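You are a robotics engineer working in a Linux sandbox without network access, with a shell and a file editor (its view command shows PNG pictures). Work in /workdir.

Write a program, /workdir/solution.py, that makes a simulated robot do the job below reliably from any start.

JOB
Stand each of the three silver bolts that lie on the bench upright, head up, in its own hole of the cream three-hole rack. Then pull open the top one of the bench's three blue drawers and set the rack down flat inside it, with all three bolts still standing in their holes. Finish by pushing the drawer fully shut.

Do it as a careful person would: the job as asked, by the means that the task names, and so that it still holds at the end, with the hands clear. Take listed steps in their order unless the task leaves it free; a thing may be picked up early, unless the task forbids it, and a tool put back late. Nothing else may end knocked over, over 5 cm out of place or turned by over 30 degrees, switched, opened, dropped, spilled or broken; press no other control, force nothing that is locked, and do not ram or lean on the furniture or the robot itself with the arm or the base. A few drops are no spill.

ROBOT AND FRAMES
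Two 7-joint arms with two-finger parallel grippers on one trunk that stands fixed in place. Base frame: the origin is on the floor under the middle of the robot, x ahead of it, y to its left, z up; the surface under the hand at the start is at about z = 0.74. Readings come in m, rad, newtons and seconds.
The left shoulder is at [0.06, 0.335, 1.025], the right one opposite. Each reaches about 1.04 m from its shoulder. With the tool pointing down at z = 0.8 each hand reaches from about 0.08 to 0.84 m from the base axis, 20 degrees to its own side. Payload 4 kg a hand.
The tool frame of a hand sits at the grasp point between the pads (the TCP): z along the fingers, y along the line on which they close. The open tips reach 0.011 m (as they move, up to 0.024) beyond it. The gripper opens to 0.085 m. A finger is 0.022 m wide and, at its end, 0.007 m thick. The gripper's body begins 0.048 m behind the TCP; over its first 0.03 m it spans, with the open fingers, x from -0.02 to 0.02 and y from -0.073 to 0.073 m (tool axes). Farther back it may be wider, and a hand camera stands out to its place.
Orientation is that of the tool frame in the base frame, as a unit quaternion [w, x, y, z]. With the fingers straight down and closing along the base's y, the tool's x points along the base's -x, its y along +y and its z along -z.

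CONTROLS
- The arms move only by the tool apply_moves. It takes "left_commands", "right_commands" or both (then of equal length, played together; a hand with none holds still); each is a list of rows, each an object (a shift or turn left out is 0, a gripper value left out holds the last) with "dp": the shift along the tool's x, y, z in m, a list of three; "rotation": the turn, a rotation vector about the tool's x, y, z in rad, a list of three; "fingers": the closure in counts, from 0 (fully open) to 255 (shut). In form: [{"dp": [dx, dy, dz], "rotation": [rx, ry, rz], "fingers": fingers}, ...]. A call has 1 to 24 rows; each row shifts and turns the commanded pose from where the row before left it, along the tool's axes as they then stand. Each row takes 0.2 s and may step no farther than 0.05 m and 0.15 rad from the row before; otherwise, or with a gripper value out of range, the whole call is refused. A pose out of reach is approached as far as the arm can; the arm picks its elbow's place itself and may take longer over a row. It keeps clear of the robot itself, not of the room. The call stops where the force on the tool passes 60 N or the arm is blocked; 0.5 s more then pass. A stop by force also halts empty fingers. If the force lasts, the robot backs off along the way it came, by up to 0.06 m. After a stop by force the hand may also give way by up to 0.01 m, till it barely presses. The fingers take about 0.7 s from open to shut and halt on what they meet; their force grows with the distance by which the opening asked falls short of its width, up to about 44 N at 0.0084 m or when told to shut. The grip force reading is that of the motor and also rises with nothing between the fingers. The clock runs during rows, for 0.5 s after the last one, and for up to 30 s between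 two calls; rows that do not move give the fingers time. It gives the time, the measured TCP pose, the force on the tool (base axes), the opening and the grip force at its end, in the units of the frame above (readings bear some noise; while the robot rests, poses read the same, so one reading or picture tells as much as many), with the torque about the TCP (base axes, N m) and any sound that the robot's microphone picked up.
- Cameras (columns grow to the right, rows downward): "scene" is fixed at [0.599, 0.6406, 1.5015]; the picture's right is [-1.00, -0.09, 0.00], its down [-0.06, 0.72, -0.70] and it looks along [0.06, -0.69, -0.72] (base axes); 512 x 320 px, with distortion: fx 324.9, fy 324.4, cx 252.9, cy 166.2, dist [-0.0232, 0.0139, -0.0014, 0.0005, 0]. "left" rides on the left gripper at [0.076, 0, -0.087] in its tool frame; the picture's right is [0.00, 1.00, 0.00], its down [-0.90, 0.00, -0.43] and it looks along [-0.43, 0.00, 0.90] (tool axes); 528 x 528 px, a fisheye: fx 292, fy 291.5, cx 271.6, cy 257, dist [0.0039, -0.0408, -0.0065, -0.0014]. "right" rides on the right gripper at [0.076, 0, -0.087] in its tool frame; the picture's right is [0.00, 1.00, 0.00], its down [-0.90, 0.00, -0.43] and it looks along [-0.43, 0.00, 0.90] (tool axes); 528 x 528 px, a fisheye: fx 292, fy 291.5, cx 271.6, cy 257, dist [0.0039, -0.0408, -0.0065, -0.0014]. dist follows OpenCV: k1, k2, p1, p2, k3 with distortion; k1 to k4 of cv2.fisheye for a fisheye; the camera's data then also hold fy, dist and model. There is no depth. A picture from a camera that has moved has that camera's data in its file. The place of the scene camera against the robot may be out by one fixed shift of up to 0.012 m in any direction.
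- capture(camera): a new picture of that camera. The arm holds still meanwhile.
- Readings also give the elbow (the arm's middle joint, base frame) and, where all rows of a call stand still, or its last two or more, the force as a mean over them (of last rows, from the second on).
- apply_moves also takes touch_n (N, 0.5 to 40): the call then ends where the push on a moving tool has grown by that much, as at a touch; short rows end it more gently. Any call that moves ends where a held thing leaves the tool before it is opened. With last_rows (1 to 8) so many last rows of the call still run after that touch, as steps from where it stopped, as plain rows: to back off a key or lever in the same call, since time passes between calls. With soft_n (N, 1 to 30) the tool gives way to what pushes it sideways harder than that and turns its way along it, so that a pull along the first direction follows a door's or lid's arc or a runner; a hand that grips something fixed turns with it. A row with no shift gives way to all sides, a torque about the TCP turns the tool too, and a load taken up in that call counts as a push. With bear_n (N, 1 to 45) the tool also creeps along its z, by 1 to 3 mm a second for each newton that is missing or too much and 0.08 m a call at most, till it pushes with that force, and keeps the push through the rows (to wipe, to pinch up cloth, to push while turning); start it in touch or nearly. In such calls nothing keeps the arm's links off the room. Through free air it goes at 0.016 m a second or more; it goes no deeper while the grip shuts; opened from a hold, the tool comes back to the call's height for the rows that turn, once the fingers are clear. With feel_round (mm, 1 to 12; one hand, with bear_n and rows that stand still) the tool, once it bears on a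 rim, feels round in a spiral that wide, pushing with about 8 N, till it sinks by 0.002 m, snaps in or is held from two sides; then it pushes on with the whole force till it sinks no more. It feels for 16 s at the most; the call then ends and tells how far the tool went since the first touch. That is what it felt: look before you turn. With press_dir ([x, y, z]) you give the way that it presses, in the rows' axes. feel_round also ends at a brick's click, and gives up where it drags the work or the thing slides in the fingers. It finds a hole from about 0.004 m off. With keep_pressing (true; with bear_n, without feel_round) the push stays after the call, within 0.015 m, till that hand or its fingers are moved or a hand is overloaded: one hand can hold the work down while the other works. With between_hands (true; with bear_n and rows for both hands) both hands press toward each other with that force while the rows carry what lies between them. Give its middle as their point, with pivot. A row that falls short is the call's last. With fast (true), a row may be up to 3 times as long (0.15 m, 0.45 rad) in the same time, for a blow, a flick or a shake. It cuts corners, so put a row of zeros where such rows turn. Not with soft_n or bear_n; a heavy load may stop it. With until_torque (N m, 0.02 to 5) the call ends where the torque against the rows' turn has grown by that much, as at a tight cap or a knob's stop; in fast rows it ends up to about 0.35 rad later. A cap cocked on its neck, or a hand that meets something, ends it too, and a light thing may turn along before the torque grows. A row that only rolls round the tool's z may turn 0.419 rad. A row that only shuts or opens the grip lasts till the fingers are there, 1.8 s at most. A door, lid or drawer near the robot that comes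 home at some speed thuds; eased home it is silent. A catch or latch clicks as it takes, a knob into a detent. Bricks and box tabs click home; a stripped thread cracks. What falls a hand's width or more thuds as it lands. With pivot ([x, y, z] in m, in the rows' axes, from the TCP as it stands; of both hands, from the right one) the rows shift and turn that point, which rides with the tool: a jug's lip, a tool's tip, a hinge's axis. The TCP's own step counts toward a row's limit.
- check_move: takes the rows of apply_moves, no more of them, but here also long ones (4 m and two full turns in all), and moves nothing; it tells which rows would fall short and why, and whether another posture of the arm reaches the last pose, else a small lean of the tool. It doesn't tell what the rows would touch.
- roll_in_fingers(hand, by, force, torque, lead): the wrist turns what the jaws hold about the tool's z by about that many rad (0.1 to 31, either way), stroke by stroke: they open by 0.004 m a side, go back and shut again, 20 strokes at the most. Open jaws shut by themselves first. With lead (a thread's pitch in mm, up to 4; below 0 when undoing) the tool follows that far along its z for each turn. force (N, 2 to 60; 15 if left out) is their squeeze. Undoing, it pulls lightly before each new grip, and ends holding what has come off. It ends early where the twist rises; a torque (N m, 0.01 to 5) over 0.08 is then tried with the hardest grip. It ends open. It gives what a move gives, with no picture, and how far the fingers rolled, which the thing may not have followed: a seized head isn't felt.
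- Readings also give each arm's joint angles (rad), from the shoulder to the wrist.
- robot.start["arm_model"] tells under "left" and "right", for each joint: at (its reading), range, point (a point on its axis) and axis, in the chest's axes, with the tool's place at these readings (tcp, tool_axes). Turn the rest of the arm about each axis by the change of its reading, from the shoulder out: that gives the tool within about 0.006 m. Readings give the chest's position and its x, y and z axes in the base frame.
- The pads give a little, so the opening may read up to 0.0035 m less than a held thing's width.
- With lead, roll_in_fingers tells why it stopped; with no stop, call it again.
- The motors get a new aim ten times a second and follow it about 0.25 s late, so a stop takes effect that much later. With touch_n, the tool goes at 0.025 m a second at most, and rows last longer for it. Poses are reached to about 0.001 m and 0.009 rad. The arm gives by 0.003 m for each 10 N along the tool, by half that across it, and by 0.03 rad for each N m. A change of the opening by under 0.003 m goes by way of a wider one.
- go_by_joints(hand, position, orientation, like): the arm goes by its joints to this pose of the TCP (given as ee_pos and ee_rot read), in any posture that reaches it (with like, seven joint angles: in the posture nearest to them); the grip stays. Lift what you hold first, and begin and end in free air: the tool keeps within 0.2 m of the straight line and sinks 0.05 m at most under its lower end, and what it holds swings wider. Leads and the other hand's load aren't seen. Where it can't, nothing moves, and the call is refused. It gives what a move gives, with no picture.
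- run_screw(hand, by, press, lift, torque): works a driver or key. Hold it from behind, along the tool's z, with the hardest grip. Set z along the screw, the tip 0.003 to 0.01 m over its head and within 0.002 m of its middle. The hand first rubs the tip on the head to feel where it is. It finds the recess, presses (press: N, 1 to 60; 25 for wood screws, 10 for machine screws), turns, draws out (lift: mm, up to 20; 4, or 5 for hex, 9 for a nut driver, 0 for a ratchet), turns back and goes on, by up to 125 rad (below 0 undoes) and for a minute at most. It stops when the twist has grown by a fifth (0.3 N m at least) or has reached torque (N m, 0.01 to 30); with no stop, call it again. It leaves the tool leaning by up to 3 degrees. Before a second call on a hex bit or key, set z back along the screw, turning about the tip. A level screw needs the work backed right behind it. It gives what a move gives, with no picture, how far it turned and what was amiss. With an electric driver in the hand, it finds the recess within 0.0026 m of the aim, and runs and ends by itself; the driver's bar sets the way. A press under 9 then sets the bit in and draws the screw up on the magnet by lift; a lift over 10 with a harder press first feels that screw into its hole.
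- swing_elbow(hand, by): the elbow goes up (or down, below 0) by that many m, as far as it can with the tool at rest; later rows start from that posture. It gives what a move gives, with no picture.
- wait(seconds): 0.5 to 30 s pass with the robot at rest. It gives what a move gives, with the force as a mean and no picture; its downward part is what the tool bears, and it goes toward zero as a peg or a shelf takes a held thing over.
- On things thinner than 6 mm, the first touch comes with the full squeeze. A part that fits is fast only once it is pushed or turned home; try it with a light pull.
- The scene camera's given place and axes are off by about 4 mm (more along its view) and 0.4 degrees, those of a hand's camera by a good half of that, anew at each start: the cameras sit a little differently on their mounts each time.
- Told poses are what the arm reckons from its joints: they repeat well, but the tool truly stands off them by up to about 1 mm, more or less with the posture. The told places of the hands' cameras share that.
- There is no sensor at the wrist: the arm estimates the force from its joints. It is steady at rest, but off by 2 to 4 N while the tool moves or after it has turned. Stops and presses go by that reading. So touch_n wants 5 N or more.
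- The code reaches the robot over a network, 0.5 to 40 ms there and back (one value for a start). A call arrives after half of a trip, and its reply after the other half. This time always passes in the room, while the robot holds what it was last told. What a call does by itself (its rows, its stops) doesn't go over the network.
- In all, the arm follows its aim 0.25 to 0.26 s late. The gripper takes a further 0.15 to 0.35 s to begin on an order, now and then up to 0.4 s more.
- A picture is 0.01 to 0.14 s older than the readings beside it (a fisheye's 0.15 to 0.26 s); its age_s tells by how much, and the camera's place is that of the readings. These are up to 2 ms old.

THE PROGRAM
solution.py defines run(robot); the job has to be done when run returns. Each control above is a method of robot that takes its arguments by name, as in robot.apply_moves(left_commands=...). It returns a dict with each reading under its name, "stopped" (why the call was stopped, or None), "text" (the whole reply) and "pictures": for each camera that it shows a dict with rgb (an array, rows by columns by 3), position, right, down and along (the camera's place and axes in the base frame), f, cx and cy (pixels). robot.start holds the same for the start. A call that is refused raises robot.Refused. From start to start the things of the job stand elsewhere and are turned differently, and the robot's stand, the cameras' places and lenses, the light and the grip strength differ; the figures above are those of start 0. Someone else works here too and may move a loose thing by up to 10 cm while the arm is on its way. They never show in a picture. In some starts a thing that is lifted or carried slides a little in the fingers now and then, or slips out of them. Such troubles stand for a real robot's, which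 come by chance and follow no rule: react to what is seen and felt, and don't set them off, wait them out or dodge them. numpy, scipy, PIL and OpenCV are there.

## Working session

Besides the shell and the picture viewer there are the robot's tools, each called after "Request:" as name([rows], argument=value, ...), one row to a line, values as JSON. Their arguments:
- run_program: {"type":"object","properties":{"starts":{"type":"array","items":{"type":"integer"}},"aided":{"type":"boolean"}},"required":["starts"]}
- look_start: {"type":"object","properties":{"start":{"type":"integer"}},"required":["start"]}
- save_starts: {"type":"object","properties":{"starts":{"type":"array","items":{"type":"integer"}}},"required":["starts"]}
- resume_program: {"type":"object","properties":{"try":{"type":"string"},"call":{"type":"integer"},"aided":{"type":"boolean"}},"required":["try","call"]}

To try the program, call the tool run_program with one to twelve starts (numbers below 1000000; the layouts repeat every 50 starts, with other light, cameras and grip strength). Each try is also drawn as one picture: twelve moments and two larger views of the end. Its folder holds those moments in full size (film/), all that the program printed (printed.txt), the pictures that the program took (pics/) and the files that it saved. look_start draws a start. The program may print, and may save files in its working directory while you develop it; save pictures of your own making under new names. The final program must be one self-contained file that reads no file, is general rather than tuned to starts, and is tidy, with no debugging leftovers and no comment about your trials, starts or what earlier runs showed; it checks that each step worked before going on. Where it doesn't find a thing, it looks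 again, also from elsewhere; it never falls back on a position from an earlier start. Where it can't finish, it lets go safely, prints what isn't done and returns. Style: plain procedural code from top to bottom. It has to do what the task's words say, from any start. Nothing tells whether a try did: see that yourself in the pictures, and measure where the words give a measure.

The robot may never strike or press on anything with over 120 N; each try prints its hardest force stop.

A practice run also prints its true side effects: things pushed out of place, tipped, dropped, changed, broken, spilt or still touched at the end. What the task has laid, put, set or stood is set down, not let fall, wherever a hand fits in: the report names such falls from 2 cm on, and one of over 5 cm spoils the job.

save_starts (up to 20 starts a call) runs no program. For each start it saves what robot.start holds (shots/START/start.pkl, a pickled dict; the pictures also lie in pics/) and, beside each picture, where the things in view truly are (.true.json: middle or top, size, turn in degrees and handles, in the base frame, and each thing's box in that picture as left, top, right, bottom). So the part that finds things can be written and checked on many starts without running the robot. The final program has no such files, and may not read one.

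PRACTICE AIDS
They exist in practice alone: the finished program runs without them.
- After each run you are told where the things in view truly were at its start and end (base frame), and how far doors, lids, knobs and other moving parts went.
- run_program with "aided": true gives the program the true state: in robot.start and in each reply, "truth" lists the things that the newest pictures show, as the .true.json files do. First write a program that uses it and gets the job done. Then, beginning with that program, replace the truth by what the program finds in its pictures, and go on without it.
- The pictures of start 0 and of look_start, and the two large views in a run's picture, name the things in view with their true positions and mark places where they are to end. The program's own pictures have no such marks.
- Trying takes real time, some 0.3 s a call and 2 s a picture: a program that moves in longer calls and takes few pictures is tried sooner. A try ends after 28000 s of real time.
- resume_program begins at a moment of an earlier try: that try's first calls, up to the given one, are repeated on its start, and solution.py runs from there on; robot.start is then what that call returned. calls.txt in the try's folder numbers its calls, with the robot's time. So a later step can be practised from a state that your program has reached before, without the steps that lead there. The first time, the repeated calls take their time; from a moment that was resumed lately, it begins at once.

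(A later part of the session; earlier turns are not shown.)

```bash
cd /workdir && cat src/a_head.py src/b_hand.py src/c_cam.py
```

```text
"""Stand three bolts in the rack, put the rack in the top drawer and shut the drawer.

A hand's pose is the vector (x, y, z, heading, pitch, lean). With pitch and lean at zero the
fingers point down and the hand's camera faces the heading; pitch swings the fingers toward the
heading and lean swings them sideways. A thing's place is the vector (x, y, z, yaw); that of a
lying bolt has the slope of its axis as a fifth entry.
"""
import itertools
from types import SimpleNamespace

import cv2
import numpy as np
from scipy.optimize import least_squares
from scipy.spatial.transform import Rotation

HANDS = ("left", "right")
UP = np.array([0.0, 0.0, 1.0])

# The arm and the hand.
UPPER_ARM, FOREARM, HAND_LENGTH, WIDE_OPEN = 0.4208, 0.3143, 0.3095, 0.0853
EASY_REACH, LIFT_REACH, STEADY_REACH = 0.7, 0.77, 0.82

# The bench, measured from the middle of the shut top drawer's handle: x into the bench, y along it.
BENCH_Z, BENCH_EDGE, INLAND, BENCH_STRIP, FREE_AIR = 0.74, 0.03, 0.14, 0.305, 0.94
FRONT_X, FRONT_BACK, FRONT_HALF, FRONT_TOP = 0.038, 0.058, 0.2465, 0.699
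HANDLE_Z, HANDLE_HALF, HANDLE_WIDTH = 0.645, 0.08, 0.012
DRAWER_FLOOR, DRAWER_HALF, DRAWER_WALL, LEAST_PULL, FULL_PULL = 0.567, 0.222, 0.675, 0.19, 0.26

# The rack, from the middle of its foot with x along its length, and a bolt, with x toward its head.
PLATE = np.array([0.125, 0.045, 0.008])
HOLES_X, HOLE_RADIUS, BOSS_RADIUS, BOSS_WIDTH, BOSS_TOP = (-0.085, 0.0, 0.085), 0.0075, 0.019, 0.04, 0.04
BOLT_HALF, BOLT_NECK, SHANK_WIDTH, HEAD_WIDTH = 0.0285, 0.0215, 0.010, 0.017

# How far the fingers open to come at or leave a thing, and from how high above it the hand comes down.
RACK_OPENING, HANDLE_OPENING, RELEASE_OPENING = 0.054, 0.032, 0.04
RACK_RISE, BOLT_RISE = 0.075, 0.06

# Straight pieces of the outline of one half of the open gripper, in mm in the tool frame.
GRIPPER_OUTLINE = (
    ((6.0, 42.6, 11.3), (-6.5, 42.6, 11.3)), ((-11.0, 42.8, 7.5), (-11.0, 42.7, -21.4)),
    ((11.0, 43.8, 8.0), (11.0, 47.7, 8.2)), ((14.0, 31.1, -46.7), (14.0, 22.2, -57.1)),
    ((7.0, 61.2, -30.7), (7.0, 66.7, -32.7)), ((13.5, 71.7, -45.7), (13.5, 69.3, -64.1)),
    ((11.0, 9.5, -48.7), (11.0, 14.5, -48.7)), ((11.0, 1.5, -50.3), (11.0, 7.2, -48.8)))


# ---------------------------------------------------------------- geometry

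def unit(v):
    return v / np.linalg.norm(v, axis=-1, keepdims=True)


def wrap(angle, period=2 * np.pi):
    return (angle + period / 2) % period - period / 2


def bearing(v):
    return np.arctan2(v[1], v[0])


def turn(rotvec):
    return cv2.Rodrigues(np.asarray(rotvec, float))[0]


def turn_between(first, second):
    """The rotation vector, in the first frame's axes, that takes it to the second."""
    return Rotation.from_matrix(first.T @ second).as_rotvec()


def to_base(place, points):
    return np.asarray(points, float) @ turn(UP * place[3]).T + place[:3]


def to_local(place, points):
    return (np.asarray(points, float) - place[:3]) @ turn(UP * place[3])


def axes_of(pose):
    return turn(UP * pose[3]) @ turn([0, -pose[4], 0]) @ turn([np.pi + pose[5], 0, 0])


def pose_of(point, axes):
    return np.r_[point, bearing(axes[:, 0]), np.arcsin(np.clip(axes[2, 0], -1, 1)),
                 np.arctan2(-axes[2, 1], -axes[2, 2])]


def shifted(pose, by):
    return np.r_[pose[:3] + by, pose[3:]]


def backed(pose, distance):
    return shifted(pose, -distance * axes_of(pose)[:, 2])


def grid(xs, ys, z):
    """Points of a level plane, indexed [x, y]."""
    return np.stack(np.broadcast_arrays(np.asarray(xs)[:, None], np.asarray(ys)[None, :], z), -1)


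def span(half, step):
    return np.arange(-round(half / step), round(half / step) + 1) * step


def ring(radius, count=16):
    angles = np.arange(count) * 2 * np.pi / count
    return radius * np.c_[np.cos(angles), np.sin(angles), np.zeros(count)]


# ---------------------------------------------------------------- the hand's shape

def tip_reach(opening):
    """How far the finger tips reach beyond the TCP; they swing on an arc."""
    return np.sqrt(0.057 ** 2 - (opening / 2 - 0.0065) ** 2) - 0.033


def hand_balls(opening):
    """Balls (x, y, z, radius) in the tool frame that fill the fingers, the hand and the wrist."""
    half, tip = opening / 2, tip_reach(opening)
    balls = [(0, 0, z, 0.042) for z in (-0.13, -0.165)] + [(0, 0, z, 0.048) for z in (-0.21, -0.26, -0.31)]
    balls += [(0.082, 0, -0.102, 0.022), (0.055, 0, -0.12, 0.012)]
    for side in (-1, 1):
        for x in (-1, 1):
            balls += [(0.008 * x, side * (half + 0.0035), tip - 0.0035, 0.0035),
                      (0.005 * x, side * (half + 0.007), tip - 0.013, 0.007),
                      (0.005 * x, side * (half + 0.007), tip - 0.028, 0.007),
                      (0.009 * x, side * (half + 0.008), tip - 0.046, 0.008),
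                      (0.007 * x, side * (half + 0.026), tip - 0.05, 0.009)]
        balls += [(0, side * (half / 2 + 0.038), -0.05, 0.014), (0, side * 0.057, -0.078, 0.016),
                  (0, side * 0.016, -0.068, 0.021), (-0.04, side * 0.008, -0.1, 0.018),
                  (-0.04, side * 0.008, -0.112, 0.018), (0.058, side * 0.03, -0.156, 0.02)]
    return np.array(balls)


def balls_at(pose, balls):
    """Balls that ride with the tool, in the base frame."""
    return np.c_[balls[:, :3] @ axes_of(pose).T + pose[:3], balls[:, 3]]


# ---------------------------------------------------------------- pictures

def project(view, points):
    """The pixels (column, row) at which a view shows points of the base frame."""
    x, y, z = np.moveaxis((np.asarray(points) - view.eye) @ view.axes, -1, 0)
    k = view.dist
    if view.fisheye:
        radius = np.hypot(x, y) + 1e-12
        angle = np.arctan2(radius, z)
        square = np.minimum(angle, 1.2) ** 2
        scale = angle * (1 + square * (k[0] + square * (k[1] + square * (k[2] + square * k[3])))) / radius
        u, v = x * scale, y * scale
    else:
        x, y = (np.where(z > 0.01, c / np.maximum(z, 0.01), 9) for c in (x, y))
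        square = x * x + y * y
        scale = 1 + np.polyval([k[4], k[1], k[0], 0], np.minimum(square, 2))
        u = x * scale + 2 * k[2] * x * y + k[3] * (square + 2 * x * x)
        v = y * scale + 2 * k[3] * x * y + k[2] * (square + 2 * y * y)
    return np.stack([u, v], -1) * view.focal + view.centre


def seen_at(view, points, height):
    """Where a view's lines of sight through points cross a level plane."""
    rays = points - view.eye
    return view.eye + rays * (height - view.eye[2]) / rays[..., 2:]


def pixels(image, uv):
    """An image's values at a table of pixel positions; zero outside it."""
    return cv2.remap(np.asarray(image, np.float32), np.clip(uv, -9, 9999).astype(np.float32), None, cv2.INTER_LINEAR)


def sample(view, image, points):
    return pixels(image, project(view, points))


def mounted(view, mount):
    """A hand's view with its camera at a mount: a place and a rotation vector in the tool frame."""
    axes = axes_of(view.pose)
    return SimpleNamespace(**{**vars(view), "eye": view.pose[:3] + axes @ mount[:3], "axes": axes @ turn(mount[3:])})


def hide(view, balls):
    """The view's mask of clear pixels without those that some balls in the base frame cover."""
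    clear = view.clear.copy()
    sizes = view.focal[0] * balls[:, 3] / np.linalg.norm(balls[:, :3] - view.eye, axis=1)
    for (u, v), size in zip(project(view, balls[:, :3]), sizes):
        cv2.circle(clear, (int(u), int(v)), int(size), 0, -1)
    return clear


def make_view(w, camera, picture):
    """A picture with its camera's data and a mask of the pixels that show the room."""
    view = SimpleNamespace(
        camera=camera, rgb=picture["rgb"].astype(np.float32), eye=np.array(picture["position"]),
        axes=np.array([picture["right"], picture["down"], picture["along"]]).T,
        focal=np.array([picture["f"], picture.get("fy", picture["f"])]),
        centre=np.array([picture["cx"], picture["cy"]]),
        dist=np.array(picture.get("dist", np.zeros(5))), fisheye=picture.get("model") == "fisheye")
    rows, columns = np.indices(view.rgb.shape[:2])
    view.clear = np.ones(rows.shape, np.float32)
    if camera in HANDS:
        view.pose = hand_pose(w, camera)
        axes = axes_of(view.pose)
        told = np.r_[(view.eye - view.pose[:3]) @ axes, turn_between(axes, view.axes)]
        view = mounted(view, w.mount.setdefault(camera, told))
        view.clear[np.hypot(columns - view.centre[0], rows - view.centre[1]) > view.focal[0]] = 0
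        balls = hand_balls(w.now[camera + "_opening"]) + (0, 0, 0, 0.004)
        view.clear = hide(view, balls_at(view.pose, balls[balls[:, 2] > -0.09]))
    return view


def ramp(value, low, high):
    return np.clip((value - low) / (high - low), 0, 1)


def creaminess(view):
    r, g, b = np.moveaxis(cv2.GaussianBlur(view.rgb, (0, 0), 0.8) + 1, -1, 0)
    tinted, glaring = ramp((np.minimum(r, g) - b) / r, 0.015, 0.06), ramp(np.minimum(r, g), 246, 254)
    return ramp(r, 100, 135) * np.maximum(tinted, glaring) * ramp(b / r, 0.45, 0.58) * ramp(r / g, 0.86, 0.93)


def yellowness(rgb):
    return 1 - 2 * (rgb[..., 2] + 20) / (rgb[..., 0] + rgb[..., 1] + 40)


def blueness(view):
    r, g, b = np.moveaxis(cv2.GaussianBlur(view.rgb, (0, 0), 0.8) + 4, -1, 0)
    return ramp((b - r) / (b + r), 0.08, 0.18) * ramp((b - g) / (b + g), 0.02, 0.08)


def mean_under(image, shape, clear=None, least=0.6):
    """For every cell of a map, the mean of its clear cells under a shape laid on that cell."""
    kernel = (shape / shape.sum()).astype(np.float32)
    if clear is None:
        return cv2.filter2D(image, -1, kernel, borderType=cv2.BORDER_CONSTANT)
    return mean_under(image * clear, shape) / np.maximum(mean_under(clear, shape), least)


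def turned_patch(half, step, yaw):
    """The coordinates of a square patch of map cells, along and across a yaw."""
    local = to_local(np.r_[0, 0, 0, yaw], grid(span(half, step), span(half, step), 0))
    return local[..., 0], local[..., 1]


def peak(score):
    return np.unravel_index(score.argmax(), score.shape)


def along(segments, count):
    """Points spread over line segments, and the direction of the segment at each."""
    segments = np.asarray(segments, float)
    points = np.linspace(segments[:, 0], segments[:, 1], count, axis=1)
    return points.reshape(-1, 3), np.repeat(unit(segments[:, 1] - segments[:, 0]), count, axis=0)


def fit_edges(view, image, model, start, spread, reaches, contrast, play=0.0):
    """Adjust a model's parameters until its edges lie on those of the image.

    model(parameters, step) gives the pixels of the edge points, each moved by step along its edge.
    A grey image must be brighter to the left of an edge; in a colour image any change counts.
    play is by how many pixels the model may be out in size.
    Returns the parameters and which of the points ended on an edge.
    """
    values = np.array(start, float)
    for reach in reaches:
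        uv = model(values, 0)
        tangent = unit(model(values, 1e-4) - uv)
        normal = tangent[:, ::-1] * [-1, 1]
        offsets = span(reach + 1, 0.25)
        lines = uv[:, None] + offsets[:, None] * normal[:, None]
        profile = np.mean([pixels(image, lines + k * tangent[:, None]) for k in (-1, 0, 1)], axis=0)
        drop = profile[:, :-8] - profile[:, 8:]
        if drop.ndim == 3:
            drop = np.linalg.norm(drop, axis=-1)
        else:
            drop *= pixels(view.clear, lines[:, 4:-4])
        best = drop.argmax(axis=1)
        good = (drop.max(axis=1) > contrast) & (best > 0) & (best < drop.shape[1] - 1)
        found = uv + offsets[best + 4, None] * normal
        fit = least_squares(
            lambda x: np.r_[((model(x, 0) - found) * normal).sum(axis=1) * good, 0.3 * (x - start) / spread],
            values, loss="cauchy", f_scale=reach / 5 + play, x_scale=spread)
        values = fit.x
    return values, good & (np.abs(fit.fun[:len(good)]) < 1.3 + play / 2)


def calibrate(w, view):
    """Find how a hand's camera sits on its mount from the outline of that hand's open gripper."""
    half = np.array(GRIPPER_OUTLINE) / 1000
    points, tangents = along(np.concatenate([half, half * [1, -1, 1]]), 7)
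    axes = axes_of(view.pose)
    points, tangents = points @ axes.T + view.pose[:3], tangents @ axes.T
    image = cv2.GaussianBlur(view.rgb, (0, 0), 0.7)
    edges = np.sqrt(sum((cv2.Sobel(image, -1, k, 1 - k) ** 2).sum(axis=-1) for k in (0, 1))) / 8
    edges = cv2.GaussianBlur(edges / (cv2.GaussianBlur(edges, (0, 0), 4) + 2), (0, 0), 1)
    shifts = list(itertools.product(span(0.007, 0.0007), span(0.007, 0.0007), span(0.012, 0.001))) @ view.axes.T
    shift = shifts[sample(view, edges, points - shifts[:, None]).mean(axis=1).argmax()]
    mount, on_edge = fit_edges(
        view, image, lambda x, step: project(mounted(view, x), points + step * tangents),
        shifted(w.mount[view.camera], shift @ axes), np.full(6, 0.004), (3, 2), 8)
    if on_edge.mean() > w.mount_quality[view.camera]:
        w.mount[view.camera], w.mount_quality[view.camera] = mount, on_edge.mean()
```

```bash
cd /workdir && cat src/d_rack.py src/e_bolt.py src/f_plan.py
```

```text
# ---------------------------------------------------------------- finding the rack and the drawer

def hole_tops(rack):
    return to_base(rack, [(x, 0, BOSS_TOP) for x in HOLES_X])


def rack_edges(view, rack, holes):
    """The rack's edges that a view can show, in the rack's frame: points, directions and kinds.

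    The kinds are 0 and 2 for the plate's long sides, and 1 for its ends and the rims of the given holes.
    """
    eye = to_local(rack, view.eye)
    corners = np.array([(-1, -1, 0), (1, -1, 0), (1, 1, 0), (-1, 1, 0), (-1, -1, 0)]) * (PLATE - 0.0004)
    parts = []
    for side in range(4):
        points, tangents = along([corners[side:side + 2]], 14 if side % 2 else 30)
        facing = (eye - points[0]) @ np.cross(tangents[0], UP) > 0
        points[:, 2] = 0.0006 if facing else PLATE[2] - 0.0004
        sight = points + (eye - points) * np.linspace(0, BOSS_TOP / max(eye[2], 0.05), 12)[:, None, None]
        gaps = [np.hypot(sight[..., 0] - x, sight[..., 1]).min(axis=0) for x in HOLES_X]
        shown = np.min(gaps, axis=0) > BOSS_RADIUS + 0.002
        shown[[0, -1]] = False
        parts.append((points[shown], tangents[shown], np.full(shown.sum(), 1 if side % 2 else side)))
    for hole in holes:
        parts.append((ring(HOLE_RADIUS) + (HOLES_X[hole], 0, BOSS_TOP), np.cross(ring(1), UP), np.full(16, 1)))
    points, tangents, kinds = (np.concatenate(part) for part in zip(*parts))
    shown = sample(view, view.clear, to_base(rack, points)[None])[0] > 0.9
    return points[shown], tangents[shown], kinds[shown]


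def fit_rack(view, guess, holes=()):
    """The rack's exact place near a guess and the share of its outline found there, or None."""
    rgb, on_bench = cv2.GaussianBlur(view.rgb, (0, 0), 0.7), guess[2] > FRONT_TOP
    image = rgb[..., 0] - 0.6 * rgb[..., 2] if on_bench else 250 * yellowness(rgb)
    wide = np.clip(0.012 * view.focal[0] / np.linalg.norm(guess[:3] - view.eye), 4, 16)
    place = guess
    for reaches, rims in (((wide, wide / 2), ()), ((3, 2), holes if on_bench else ())):
        points, tangents, kinds = rack_edges(view, place, rims)
        if np.bincount(kinds, minlength=3).min() < 4:
            return None
        place, on_edge = fit_edges(
            view, image, lambda x, step: project(view, to_base(x, points + step * tangents)),
            place, np.array([0.05, 0.05, 1e-5, 0.3]), reaches, 12, 1.0)
        place[2] = guess[2]
    share = min(on_edge[kinds != 1].mean(), on_edge[kinds == 1].mean())
    return (place, share) if share > 0.55 and np.bincount(kinds, on_edge).min() > 3 else None


def spot_rack(views, around, half):
    """The likeliest rough places of the rack within a square about a point, best first."""
    step = 0.01 if half > 0.4 else 0.005
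    points = grid(around[0] + span(half, step), around[1] + span(half, step), around[2] + 0.012)
    maps = []
    for view in views:
        yellow = yellowness(view.rgb)
        cream = creaminess(view) if around[2] > FRONT_TOP else ramp(yellow - np.median(yellow), 0.03, 0.13)
        maps.append((sample(view, cream, points), sample(view, view.clear, points)))
    yaws = np.arange(36) * np.pi / 36
    scores = []
    for yaw in yaws:
        x, y = np.abs(turned_patch(0.17, step, yaw))
        out = np.maximum(x - PLATE[0], y - PLATE[1])
        scores.append(sum(np.maximum(mean_under(cream, out < 0, clear)
                                     - mean_under(cream, (out > 0) & (out < 0.025), clear, 0.3), 0)
                          for cream, clear in maps))
    scores, places = np.array(scores), []
    while len(places) < 4 and scores.max() > 0.3:
        k, i, j = peak(scores)
        places.append(np.r_[points[i, j, :2], around[2], yaws[k]])
        scores[:, np.linalg.norm(points - points[i, j], axis=-1) < 0.06] = 0
    return places


def find_rack(views, around, half, holes=()):
    """The rack's place by the view that shows it best, or None."""
    fits = [(fit[1] + 0.2 * view.fisheye - 0.05 * rank, fit[0])
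            for rank, guess in enumerate(spot_rack(views, around, half))
            for view in views if (fit := fit_rack(view, guess, holes))]
    return max(fits, key=lambda fit: fit[0])[1] if fits else None


def spot_drawer(views, rack):
    """The rough place of the top drawer's handle, from an upright blue face below the rack, or None."""
    step = 0.0125
    floor = grid(rack[0] + span(0.85, step), rack[1] + span(0.85, step), 0)
    maps = []
    for view in views:
        blue = blueness(view) * view.clear
        over, *under = (sample(view, blue, floor + UP * (FRONT_TOP - d)) for d in (-0.04, 0.02, 0.1, 0.2, 0.3, 0.4))
        maps.append((np.mean(under, axis=0) * (0.4 + 0.6 * under[0]) * (1 - over), np.mean(under, axis=0)))
    best, place = 0.4, None
    for yaw in bearing(rack) + span(2.0, 0.05):
        axes = turn(UP * yaw)
        x, y = np.abs(turned_patch(0.31, step, yaw))
        line, total = ramp(x, step, 0), 0
        for view, (face, blue) in zip(views, maps):
            score = (mean_under(face, line * (y < FRONT_HALF))
                     - 0.5 * mean_under(blue, line * (y > FRONT_HALF) * (y < 0.3)))
            total = total + np.maximum(score, 0) * ramp((floor - view.eye) @ axes[:, 0], 0.02, 0.15)
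        behind, beside, _ = np.moveaxis((rack[:3] - floor) @ axes, -1, 0)
        total = total * ((behind > 0) & (behind < 0.4) & (np.abs(beside) < 0.55) & (floor @ axes[:, 0] > 0.25))
        if total.max() > best:
            best, place = total.max(), np.r_[floor[peak(total)] - FRONT_X * axes[:, 0], yaw]
    return place


def fit_drawer(view, guess):
    """The exact place of the top handle near a guess, from its bar and the outline of the drawer's front, or None."""
    r, g, b = np.moveaxis(cv2.GaussianBlur(view.rgb, (0, 0), 1.0) + 10, -1, 0)
    bar = np.array([(0, -0.8 * HANDLE_HALF, HANDLE_Z), (0, 0.8 * HANDLE_HALF, HANDLE_Z)])
    over = unit(np.cross((0, 1, 0), to_local(guess, view.eye) - bar.mean(axis=0))) * HANDLE_WIDTH / 2
    corners = [(FRONT_X, side * FRONT_HALF, FRONT_TOP - drop) for side, drop in ((-1, 0.28), (-1, 0), (1, 0), (1, 0.28))]
    points, tangents = along([bar[::-1] + over, bar - over, *zip(corners, corners[1:])], 16)
    place, on_edge = fit_edges(
        view, 100 * (2 * b - r - g) / (2 * b + r + g),
        lambda x, step: project(view, to_base(x, points + step * tangents)),
        guess, np.array([0.1, 0.1, 1e-5, 0.3]), (28, 14, 6, 3), 2)
    on_edge = on_edge.reshape(5, -1)
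    return place * (1, 1, 0, 1) if on_edge[:2].mean() > 0.3 and on_edge[2:].mean() > 0.4 else None


# ---------------------------------------------------------------- finding the bolts

def covered_by(view, solids):
    """A mask of the pixels that convex solids, each given by points on it, cover."""
    mask = np.zeros(view.clear.shape, np.uint8)
    for points in solids:
        cv2.fillConvexPoly(mask, cv2.convexHull(np.round(project(view, points)).astype(np.int32)), 1)
    return mask > 0


def rack_mask(view, rack, margin):
    """The pixels that show the rack, made larger by a margin."""
    xs, ys = np.linspace(-1, 1, 11) * (PLATE[0] + margin), np.array([-1, 1]) * (PLATE[1] + margin)
    solids = [list(itertools.product(xs[k:k + 2], ys, (0, PLATE[2]))) for k in range(10)]
    solids += [np.vstack([ring(BOSS_RADIUS + margin) + (x, 0, z) for z in (0, BOSS_TOP)]) for x in HOLES_X]
    return covered_by(view, [to_base(rack, points) for points in solids])


def steel_map(w, view, points, step):
    """How much each point of a grid looks like steel: brighter than the bench, or less yellow than the rack.

    Also gives how far each point can be trusted: not if it is hidden, and half if the floor is behind it.
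    """
    rgb = sample(view, cv2.GaussianBlur(view.rgb, (0, 0), 0.7), points)
    clear, inner, outer = (sample(view, mask, points) > 0.5 for mask in (
        view.clear, rack_mask(view, w.rack, -0.0015), rack_mask(view, w.rack, 0.0025)))
    on_bench = clear & (depth(w, seen_at(view, points, BENCH_Z)) > BENCH_EDGE + 0.004)
    ground = on_bench & ~outer
    if not ground.any():
        return np.zeros(clear.shape, np.float32), clear / 2
    red = np.where(ground, rgb[..., 0], np.median(rgb[ground, 0])).astype(np.uint8)
    steel = ramp((rgb[..., 0] + 10) / (cv2.medianBlur(red, 2 * round(0.02 / step) + 1) + 10.0), 1.06, 1.45)
    if (inner & clear).sum() > 100:
        plate = np.median(rgb[inner & clear], axis=0)
        glare = np.minimum(rgb[..., 0], plate[0]) > 250
        plain = ramp(yellowness(rgb) / max(yellowness(plate), 0.05), 0.55, 0.3) * ~glare
        steel = np.where(inner, plain, np.where(outer, steel * plain, steel))
    return (steel * on_bench).astype(np.float32), clear / 2 + on_bench / 2


def lying(w, point, yaw):
    """The place, with the slope of its axis, in which a bolt comes to rest on the bench or the rack's plate."""
    xs = np.linspace(-BOLT_HALF, BOLT_NECK, 11)
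    on_rack = to_local(w.rack, to_base(np.r_[point[:3], yaw], np.outer(xs, (1, 0, 0))))
    zs = BENCH_Z + PLATE[2] * (np.abs(on_rack[:, :2]) < PLATE[:2] - 0.001).all(axis=1) + SHANK_WIDTH / 2
    zs[-1] += (HEAD_WIDTH - SHANK_WIDTH) / 2
    lines = [np.polyfit(xs[[i, j]], zs[[i, j]], 1) for i in range(7) for j in range(7, 11)]
    slope, height = max(lines, key=lambda line: np.polyval(line, xs[6:8].mean()))
    return np.r_[point[:2], height, yaw, slope]


def spot_bolts(w, view, around, half):
    """Rough places, either way round, of streaks of steel that are as long and as wide as a bolt."""
    step = 0.0015
    points = grid(around[0] + span(half, step), around[1] + span(half, step), BENCH_Z + 0.008)
    steel, _ = steel_map(w, view, points, step)
    yaws, scores = np.arange(18) * np.pi / 18, []
    for yaw in yaws:
        x, y = turned_patch(0.048, step, yaw)
        inside = [(np.abs(x - middle) < 0.008) & (np.abs(y) < 0.003) for middle in (-0.017, 0, 0.017)]
        sides = [(np.abs(x) < 0.018) & (np.abs(y - side) < 0.0025) for side in (-0.011, 0.011)]
        ends = [(np.abs(x - end) < 0.003) & (np.abs(y) < 0.005) for end in (-0.038, 0.038)]
        inside, sides, ends = ([mean_under(steel, shape) for shape in shapes] for shapes in (inside, sides, ends))
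        scores.append(np.min(inside, axis=0) - 0.7 * sum(sides) - 0.4 * sum(ends))
    scores, places = np.array(scores) * ((depth(w, points) > BENCH_EDGE) & (depth(w, points) < 0.45)), []
    while len(places) < 8 and scores.max() > 0.25:
        k, i, j = peak(scores)
        places.append(np.r_[points[i, j], yaws[k]])
        x, y, _ = np.abs(np.moveaxis(to_local(places[-1], points), -1, 0))
        scores[:, (x < 0.035) & (y < 0.009)] = 0
    return places


def fit_bolt(w, view, guess):
    """The exact place of a bolt near a guess, and how well its shape matches there (1 at best)."""
    step, shine = 0.0008, 0.002
    patch = grid(span(0.055, step), span(0.035, step), shine)
    patch[..., 2] += guess[4] * patch[..., 0]
    steel, trust = steel_map(w, view, to_base(guess, patch), step)
    near = (np.abs(patch[..., 0]) < 0.041) & (np.abs(patch[..., 1]) < 0.014)
    steel, trust, patch = cv2.GaussianBlur(steel, (0, 0), 1)[near], trust[near], patch[near]
    eye = to_local(guess, view.eye)

    def shape(values):
        *shift, yaw, shank_half, head_half, head_aside, strength = values
        x, y, _ = to_local(np.r_[shift, 0, yaw], patch).T
        shank = np.max([-BOLT_HALF - x, x - BOLT_NECK - 0.003, np.abs(y) - shank_half], axis=0)
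        x = x + 2 * shine * eye[0] / eye[2]
        head = np.max([BOLT_NECK - x, x - BOLT_HALF, np.abs(y - head_aside) - head_half], axis=0)
        return strength * ramp(np.minimum(shank, head), 0.0015, -0.0015)

    high = np.array([0.012, 0.008, 0.35, 0.0062, 0.012, 0.004, 1.1])
    low = np.r_[-high[:3], 0.0025, 0.0068, -0.004, 0.4]
    fit = least_squares(lambda values: (shape(values) - steel) * trust, (low + high) / 2, bounds=(low, high),
                        x_scale=high - low, max_nfev=20)
    match = 1 - (fit.fun ** 2).sum() / (shape(fit.x) ** 2).sum() - 2 * (trust == 0).mean()
    return lying(w, to_base(guess, (*fit.x[:2], 0)), guess[3] + fit.x[2]), match


def rated_bolts(w, view, around, half):
    """All that may be a lying bolt within a square about a point, as (match, place)."""
    for spot in spot_bolts(w, view, around, half):
        point = seen_at(view, spot[:3], lying(w, spot, spot[3])[2])
        bolt, match = max((fit_bolt(w, view, lying(w, point, spot[3] + flip)) for flip in (0, np.pi)),
                          key=lambda fit: fit[1])
        colour = sample(view, view.rgb, to_base(bolt, grid(span(0.02, 0.002), [0], 0.002))).mean(axis=(0, 1))
        if yellowness(colour) < 0.3 and depth(w, bolt[:3]) > BENCH_EDGE:
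            yield match, bolt


def find_bolts(w, view, around, half, least):
    """The lying bolts near a point whose shape matches at least so well, best first."""
    rated = sorted(rated_bolts(w, view, around, half), key=lambda entry: -entry[0])
    return [bolt for match, bolt in rated if match > least]


def standing_bolts(view, rack):
    """For each hole, whether a steel head stands over it and spoils its round outline; None if out of sight."""
    rgb, filled = cv2.GaussianBlur(view.rgb, (0, 0), 0.8), []
    plate = np.median(rgb[rack_mask(view, rack, -0.002) & (view.clear > 0)], axis=0)
    plain = ramp(yellowness(rgb) / max(yellowness(plate), 0.05), 0.75, 0.45)
    patch = grid(span(0.02, 0.001), span(0.02, 0.001), 0)
    radius = np.linalg.norm(patch, axis=-1)
    empty, rim, boss = ramp(radius, HOLE_RADIUS - 0.002, HOLE_RADIUS + 0.002), radius < 0.0115, radius < 0.0165
    for top in hole_tops(rack):
        head = top + UP * (PLATE[2] + 2 * BOLT_HALF - BOSS_TOP)
        steel = mean_under(sample(view, plain, patch + head), radius < 0.007)[radius < 0.009].max()
        roundness = max(np.corrcoef(sample(view, rgb[..., 2], patch + top + shift)[part], empty[part])[0, 1]
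                        for shift in patch[radius < 0.0016] for part in (rim, boss))
        shown = (unit(view.eye - top)[2] > 0.7
                 and min(sample(view, view.clear, patch + point)[boss].mean() for point in (top, head)) > 0.9)
        filled.append(bool(steel > 0.5 and not roundness > 0.925) if shown else None)
    return filled


# ---------------------------------------------------------------- room for the hand and the arm

def inward(w):
    """The level direction into the bench."""
    return turn(UP * w.bench[3])[:, 0]


def depth(w, points):
    """How far points lie behind the shut top drawer's handle."""
    return to_local(w.bench, points)[..., 0]


def block(place, xs, ys, zs, rounding=0.0):
    """An upright box (middle, yaw, half sizes, rounding) from its bounds in a thing's frame."""
    bounds = np.array([xs, ys, zs], float)
    return np.r_[to_base(place, bounds.mean(axis=1)), place[3], np.ptp(bounds, axis=1) / 2, rounding]


def rack_blocks(w):
    plate = block(w.rack, (-PLATE[0], PLATE[0]), (-PLATE[1], PLATE[1]), (0, PLATE[2]), 0.002)
    bosses = [block(w.rack, (x, x), (0, 0), (0, BOSS_TOP), BOSS_RADIUS + 0.002) for x in HOLES_X]
    bolts = [block(w.rack, (x, x), (0, 0), (0, PLATE[2] + 2 * BOLT_HALF + 0.003), 0.018)
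             for x, filled in zip(HOLES_X, w.filled) if filled]
    return [plate] + bosses + bolts


def obstacles(w, without=None, leeway=0.08):
    """Boxes round all that the hands must keep off, without the thing that they are to take.

    The back of the bench counts as full of things, but for some leeway behind that thing.
    """
    if w.bench is None:
        return np.array([block(np.zeros(4), (-2, 2), (-2, 2), (0, BENCH_Z + 0.1))])
    strip = BENCH_STRIP
    if without is not None:
        strip = max(strip, depth(w, without[:3]) + leeway)
    whole, wide = (-1.6, 1.6), (-FRONT_HALF, FRONT_HALF)
    drawer = np.r_[to_base(w.bench, (-w.pulled, 0, 0)), w.bench[3]]
    boxes = [block(w.bench, (BENCH_EDGE, 1), whole, (FRONT_TOP, BENCH_Z), 0.004),
             block(w.bench, (strip, 1), whole, (BENCH_Z, BENCH_Z + 0.042)),
             block(w.bench, (BENCH_STRIP + 0.16, 1), whole, (BENCH_Z, BENCH_Z + 0.12)),
             block(w.bench, (FRONT_X, 1), whole, (0, FRONT_TOP)),
             block(w.bench, (-0.01, 1), wide, (0, DRAWER_FLOOR - 0.05)),
             block(drawer, (FRONT_X, FRONT_BACK), wide, (DRAWER_FLOOR, FRONT_TOP + 0.004), 0.004),
             block(drawer, (FRONT_X, 1), wide, (DRAWER_FLOOR - 0.02, DRAWER_FLOOR)),
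             block(drawer, (0, 0), (-HANDLE_HALF, HANDLE_HALF), (HANDLE_Z - 0.005, HANDLE_Z + 0.005), 0.005)]
    boxes += [block(drawer, (FRONT_BACK, 1), (y, y), (DRAWER_FLOOR, DRAWER_WALL + 0.004), 0.006)
              for y in (-DRAWER_HALF, DRAWER_HALF)]
    boxes += [block(bolt, (-BOLT_NECK, BOLT_NECK), (0, 0), (-0.005, 0.01), 0.011)
              for bolt in w.bolts if bolt is not without]
    return np.array(boxes + ([] if w.rack is without else rack_blocks(w)))


def gap_to(boxes, balls):
    """The least distance between any ball and any box."""
    dx, dy, dz = np.moveaxis(balls[:, None, :3] - boxes[:, :3], -1, 0)
    cos, sin = np.cos(boxes[:, 3]), np.sin(boxes[:, 3])
    x, y, z = (np.maximum(np.abs(d) - boxes[:, 4 + k], 0)
               for k, d in enumerate((dx * cos + dy * sin, dy * cos - dx * sin, dz)))
    return (np.hypot(np.maximum(np.hypot(x, y) - boxes[:, 7], 0), z) - balls[:, 3:]).min()


def clearance(boxes, balls, poses):
    """The least distance from the boxes of balls that ride with the tool through some poses."""
    return gap_to(boxes, np.vstack([balls_at(pose, balls) for pose in poses]))


def arm_at(w, hand, angles):
    """The TCP, the tool's axes, and a point on and the direction of each joint's axis."""
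    model = w.arm[hand]
    axes, origin, points, directions = np.eye(3), w.chest, np.empty((7, 3)), np.empty((7, 3))
    for k in range(7):
        points[k], directions[k] = axes @ model["point"][k] + origin, axes @ model["axis"][k]
        axes = axes @ turn(model["axis"][k] * (angles[k] - model["at"][k]))
        origin = points[k] - axes @ model["point"][k]
    return axes @ model["tcp"] + origin, axes @ model["tool_axes"].T, points, directions


def shoulder(w, hand):
    return w.chest + w.arm[hand]["point"][0] * (1, 1, 0)


def outward(w, hand, point):
    return bearing(point[:3] - shoulder(w, hand))


def stretch(w, hand, point):
    """The level distance of a point from a shoulder."""
    return np.linalg.norm(point[:2] - shoulder(w, hand)[:2])


def leverage(w, hand, pose):
    """How far out the weight of a hand and its load bears on the shoulder."""
    return stretch(w, hand, backed(pose, HAND_LENGTH / 2))


def hands_by_distance(w, point):
    return sorted(HANDS, key=lambda hand: stretch(w, hand, point))


def to_wrist(w, hand, pose):
    return backed(pose, HAND_LENGTH)[:3] - shoulder(w, hand)


def in_reach(w, hand, *poses):
    return all(0.29 < np.linalg.norm(to_wrist(w, hand, pose)) < UPPER_ARM + FOREARM - 0.01 for pose in poses)


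def eased(w, hand, pose):
    """The pose moved level, toward or away from the shoulder, until the arm is neither stretched nor folded."""
    wrist = to_wrist(w, hand, pose)
    level = np.linalg.norm(wrist[:2])
    wanted = np.clip(level, 0.36, np.sqrt(max(EASY_REACH ** 2 - wrist[2] ** 2, 0.16)))
    return shifted(pose, wrist * (1, 1, 0) * (wanted / level - 1))


def path_through(poses, step=0.045):
    """The poses with as many others between them as it takes for each step to fit into one row."""
    path = [poses[0]]
    for pose in poses[1:]:
        start = path[-1]
        change = np.r_[pose[:3] - start[:3], wrap(pose[3:] - start[3:])]
        swing = np.hypot(abs(change[3]) + abs(change[5]), change[4])
        count = int(np.ceil(max(np.linalg.norm(change[:3]) / step, swing / 0.14)))
        path += [start + change * (k + 1) / count for k in range(count)]
    return path


def slack_along(w, hand, angles, poses, needed):
    """How far (in rad) the arm stays from its limits if it follows poses by the least joint motion."""
    limits, room = w.arm[hand]["range"], obstacles(w)
    trunk = np.array([block(np.zeros(4), (-0.09, 0.16), (-0.46, 0.46), (0.675, 0.74)),
                      block(np.zeros(4), (-0.06, -0.06), (0, 0), (0, 2), 0.035)]
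                     + [block(np.r_[shoulder(w, h), 0], (0, 0), (0, 0), (-0.3, 0.05), 0.05) for h in HANDS])
    angles, slack = np.array(angles, float), np.inf
    for pose in path_through(poses):
        wanted = axes_of(pose)
        for _ in range(8):
            tcp, axes, points, directions = arm_at(w, hand, angles)
            error = np.r_[pose[:3] - tcp, np.cross(axes.T, wanted.T).sum(axis=0) / 2]
            if np.abs(error).max() < 0.001:
                break
            jacobian = np.c_[np.cross(directions, tcp - points), directions]
            angles += jacobian @ np.linalg.solve(jacobian.T @ jacobian + 1e-4 * np.eye(6), error)
        else:
            return -1
        links = np.c_[[points[3], (points[3] + points[4]) / 2, points[4], points[5], points[6], tcp], np.full(6, 0.05)]
        slack = min(slack, (angles - limits[:, 0]).min(), (limits[:, 1] - angles).min(),
                    10 * gap_to(trunk, links) - 0.3, 10 * gap_to(room, links[:3]) - 0.1)
        if slack < needed:
            break
    return slack


def postures(w, hand, pose):
    """Joint angles that give a pose, with the elbow at several places in the upper half of its circle."""
    mirror = np.diag([1, 1 if hand == "left" else -1, 1])
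    wrist, tool = mirror @ to_wrist(w, hand, pose), mirror @ axes_of(pose) @ mirror @ turn(UP * np.pi)
    length, ahead = np.linalg.norm(wrist), unit(wrist)
    raised = np.arccos(min((UPPER_ARM ** 2 + length ** 2 - FOREARM ** 2) / (2 * UPPER_ARM * length), 0.9999))
    for swivel in (0.01, -0.4, 0.4, -0.8, 0.8, -1.15):
        upper = turn(ahead * swivel) @ turn(unit(np.cross(ahead, UP)) * raised) @ ahead
        arm = np.r_[bearing(upper), np.arccos(upper[2])]
        axes = Rotation.from_euler("ZY", arm).as_matrix()
        lower = axes.T @ unit(wrist - UPPER_ARM * upper)
        elbow = np.r_[bearing(lower), np.arccos(lower[2])]
        axes = axes @ Rotation.from_euler("ZY", elbow).as_matrix()
        joints = Rotation.from_matrix(axes.T @ tool).as_euler("ZYZ")
        for last in (joints, wrap(joints * (1, -1, 1) + (np.pi, 0, np.pi))):
            if abs(last[0]) < 2.2:
                yield np.r_[arm * (-1, 1), elbow, last]


def overhead(w, hand, pose):
    """A pose in free air above the given one."""
    return eased(w, hand, shifted(pose, UP * max(FREE_AIR - pose[2], 0)))


def fresh_start(w, hand, poses):
    """The best posture overhead from which the arm can come down and follow the poses, or None."""
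    if not in_reach(w, hand, *poses):
        return None
    top, best, choice = overhead(w, hand, poses[0]), 0.18, None
    for angles in postures(w, hand, top):
        slack = slack_along(w, hand, angles, [top, *poses], best)
        if slack > best:
            best, choice = slack + 0.05, angles
        if best > 0.45:
            break
    return choice


def routes(w, hand, start, goal, balls, boxes, inland=False):
    """Ways from one pose to another, each as low as it can be while it keeps the balls off the boxes.

    Inland ways bend away from the bench's edge.
    """
    change = np.r_[goal[:3] - start[:3], wrap(goal[3:] - start[3:])]
    ends = clearance(boxes, balls, [start, goal])
    swings = [change[3]] + [change[3] - np.sign(change[3]) * 2 * np.pi] * int(abs(change[3]) > 1)
    timings = [[(0.5, 0.5, 0.5)] if np.abs(change).max() > 0.15 else []]
    if np.abs(change[4:]).max() > 0.3:
        timings += [[(0.25, 0.5, 0), (0.5, 1, 0)], [(0.5, 0, 1), (0.75, 0.5, 1)]]
    for swing, timing in itertools.product(swings, timings):
        between = [start + np.r_[change[:3], swing, change[4:]] * np.repeat(shares, (3, 1, 2)) for shares in timing]
        if inland:
            between = [shifted(pose, inward(w) * max(INLAND - depth(w, pose[:3]), 0)) for pose in between]
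        for height in np.arange(min(start[2], goal[2]), max(start[2], goal[2], FREE_AIR) + 0.02, 0.02):
            way = [shifted(pose, UP * max(height - pose[2], 0)) for pose in (start, *between, goal)]
            way[1:-1] = [eased(w, hand, pose) for pose in way[1:-1]]
            if inland and any(depth(w, pose[:3]) < BENCH_EDGE + 0.03 for pose in way[1:-1]):
                break
            if clearance(boxes, balls, path_through(way, 0.015)) > min(0.02, ends - 0.002 + 0.1 * len(between)):
                if clearance(boxes, balls, path_through([start, *way, goal], 0.015)) > min(ends - 0.002, 0.005):
                    yield way + [goal]
                break
```

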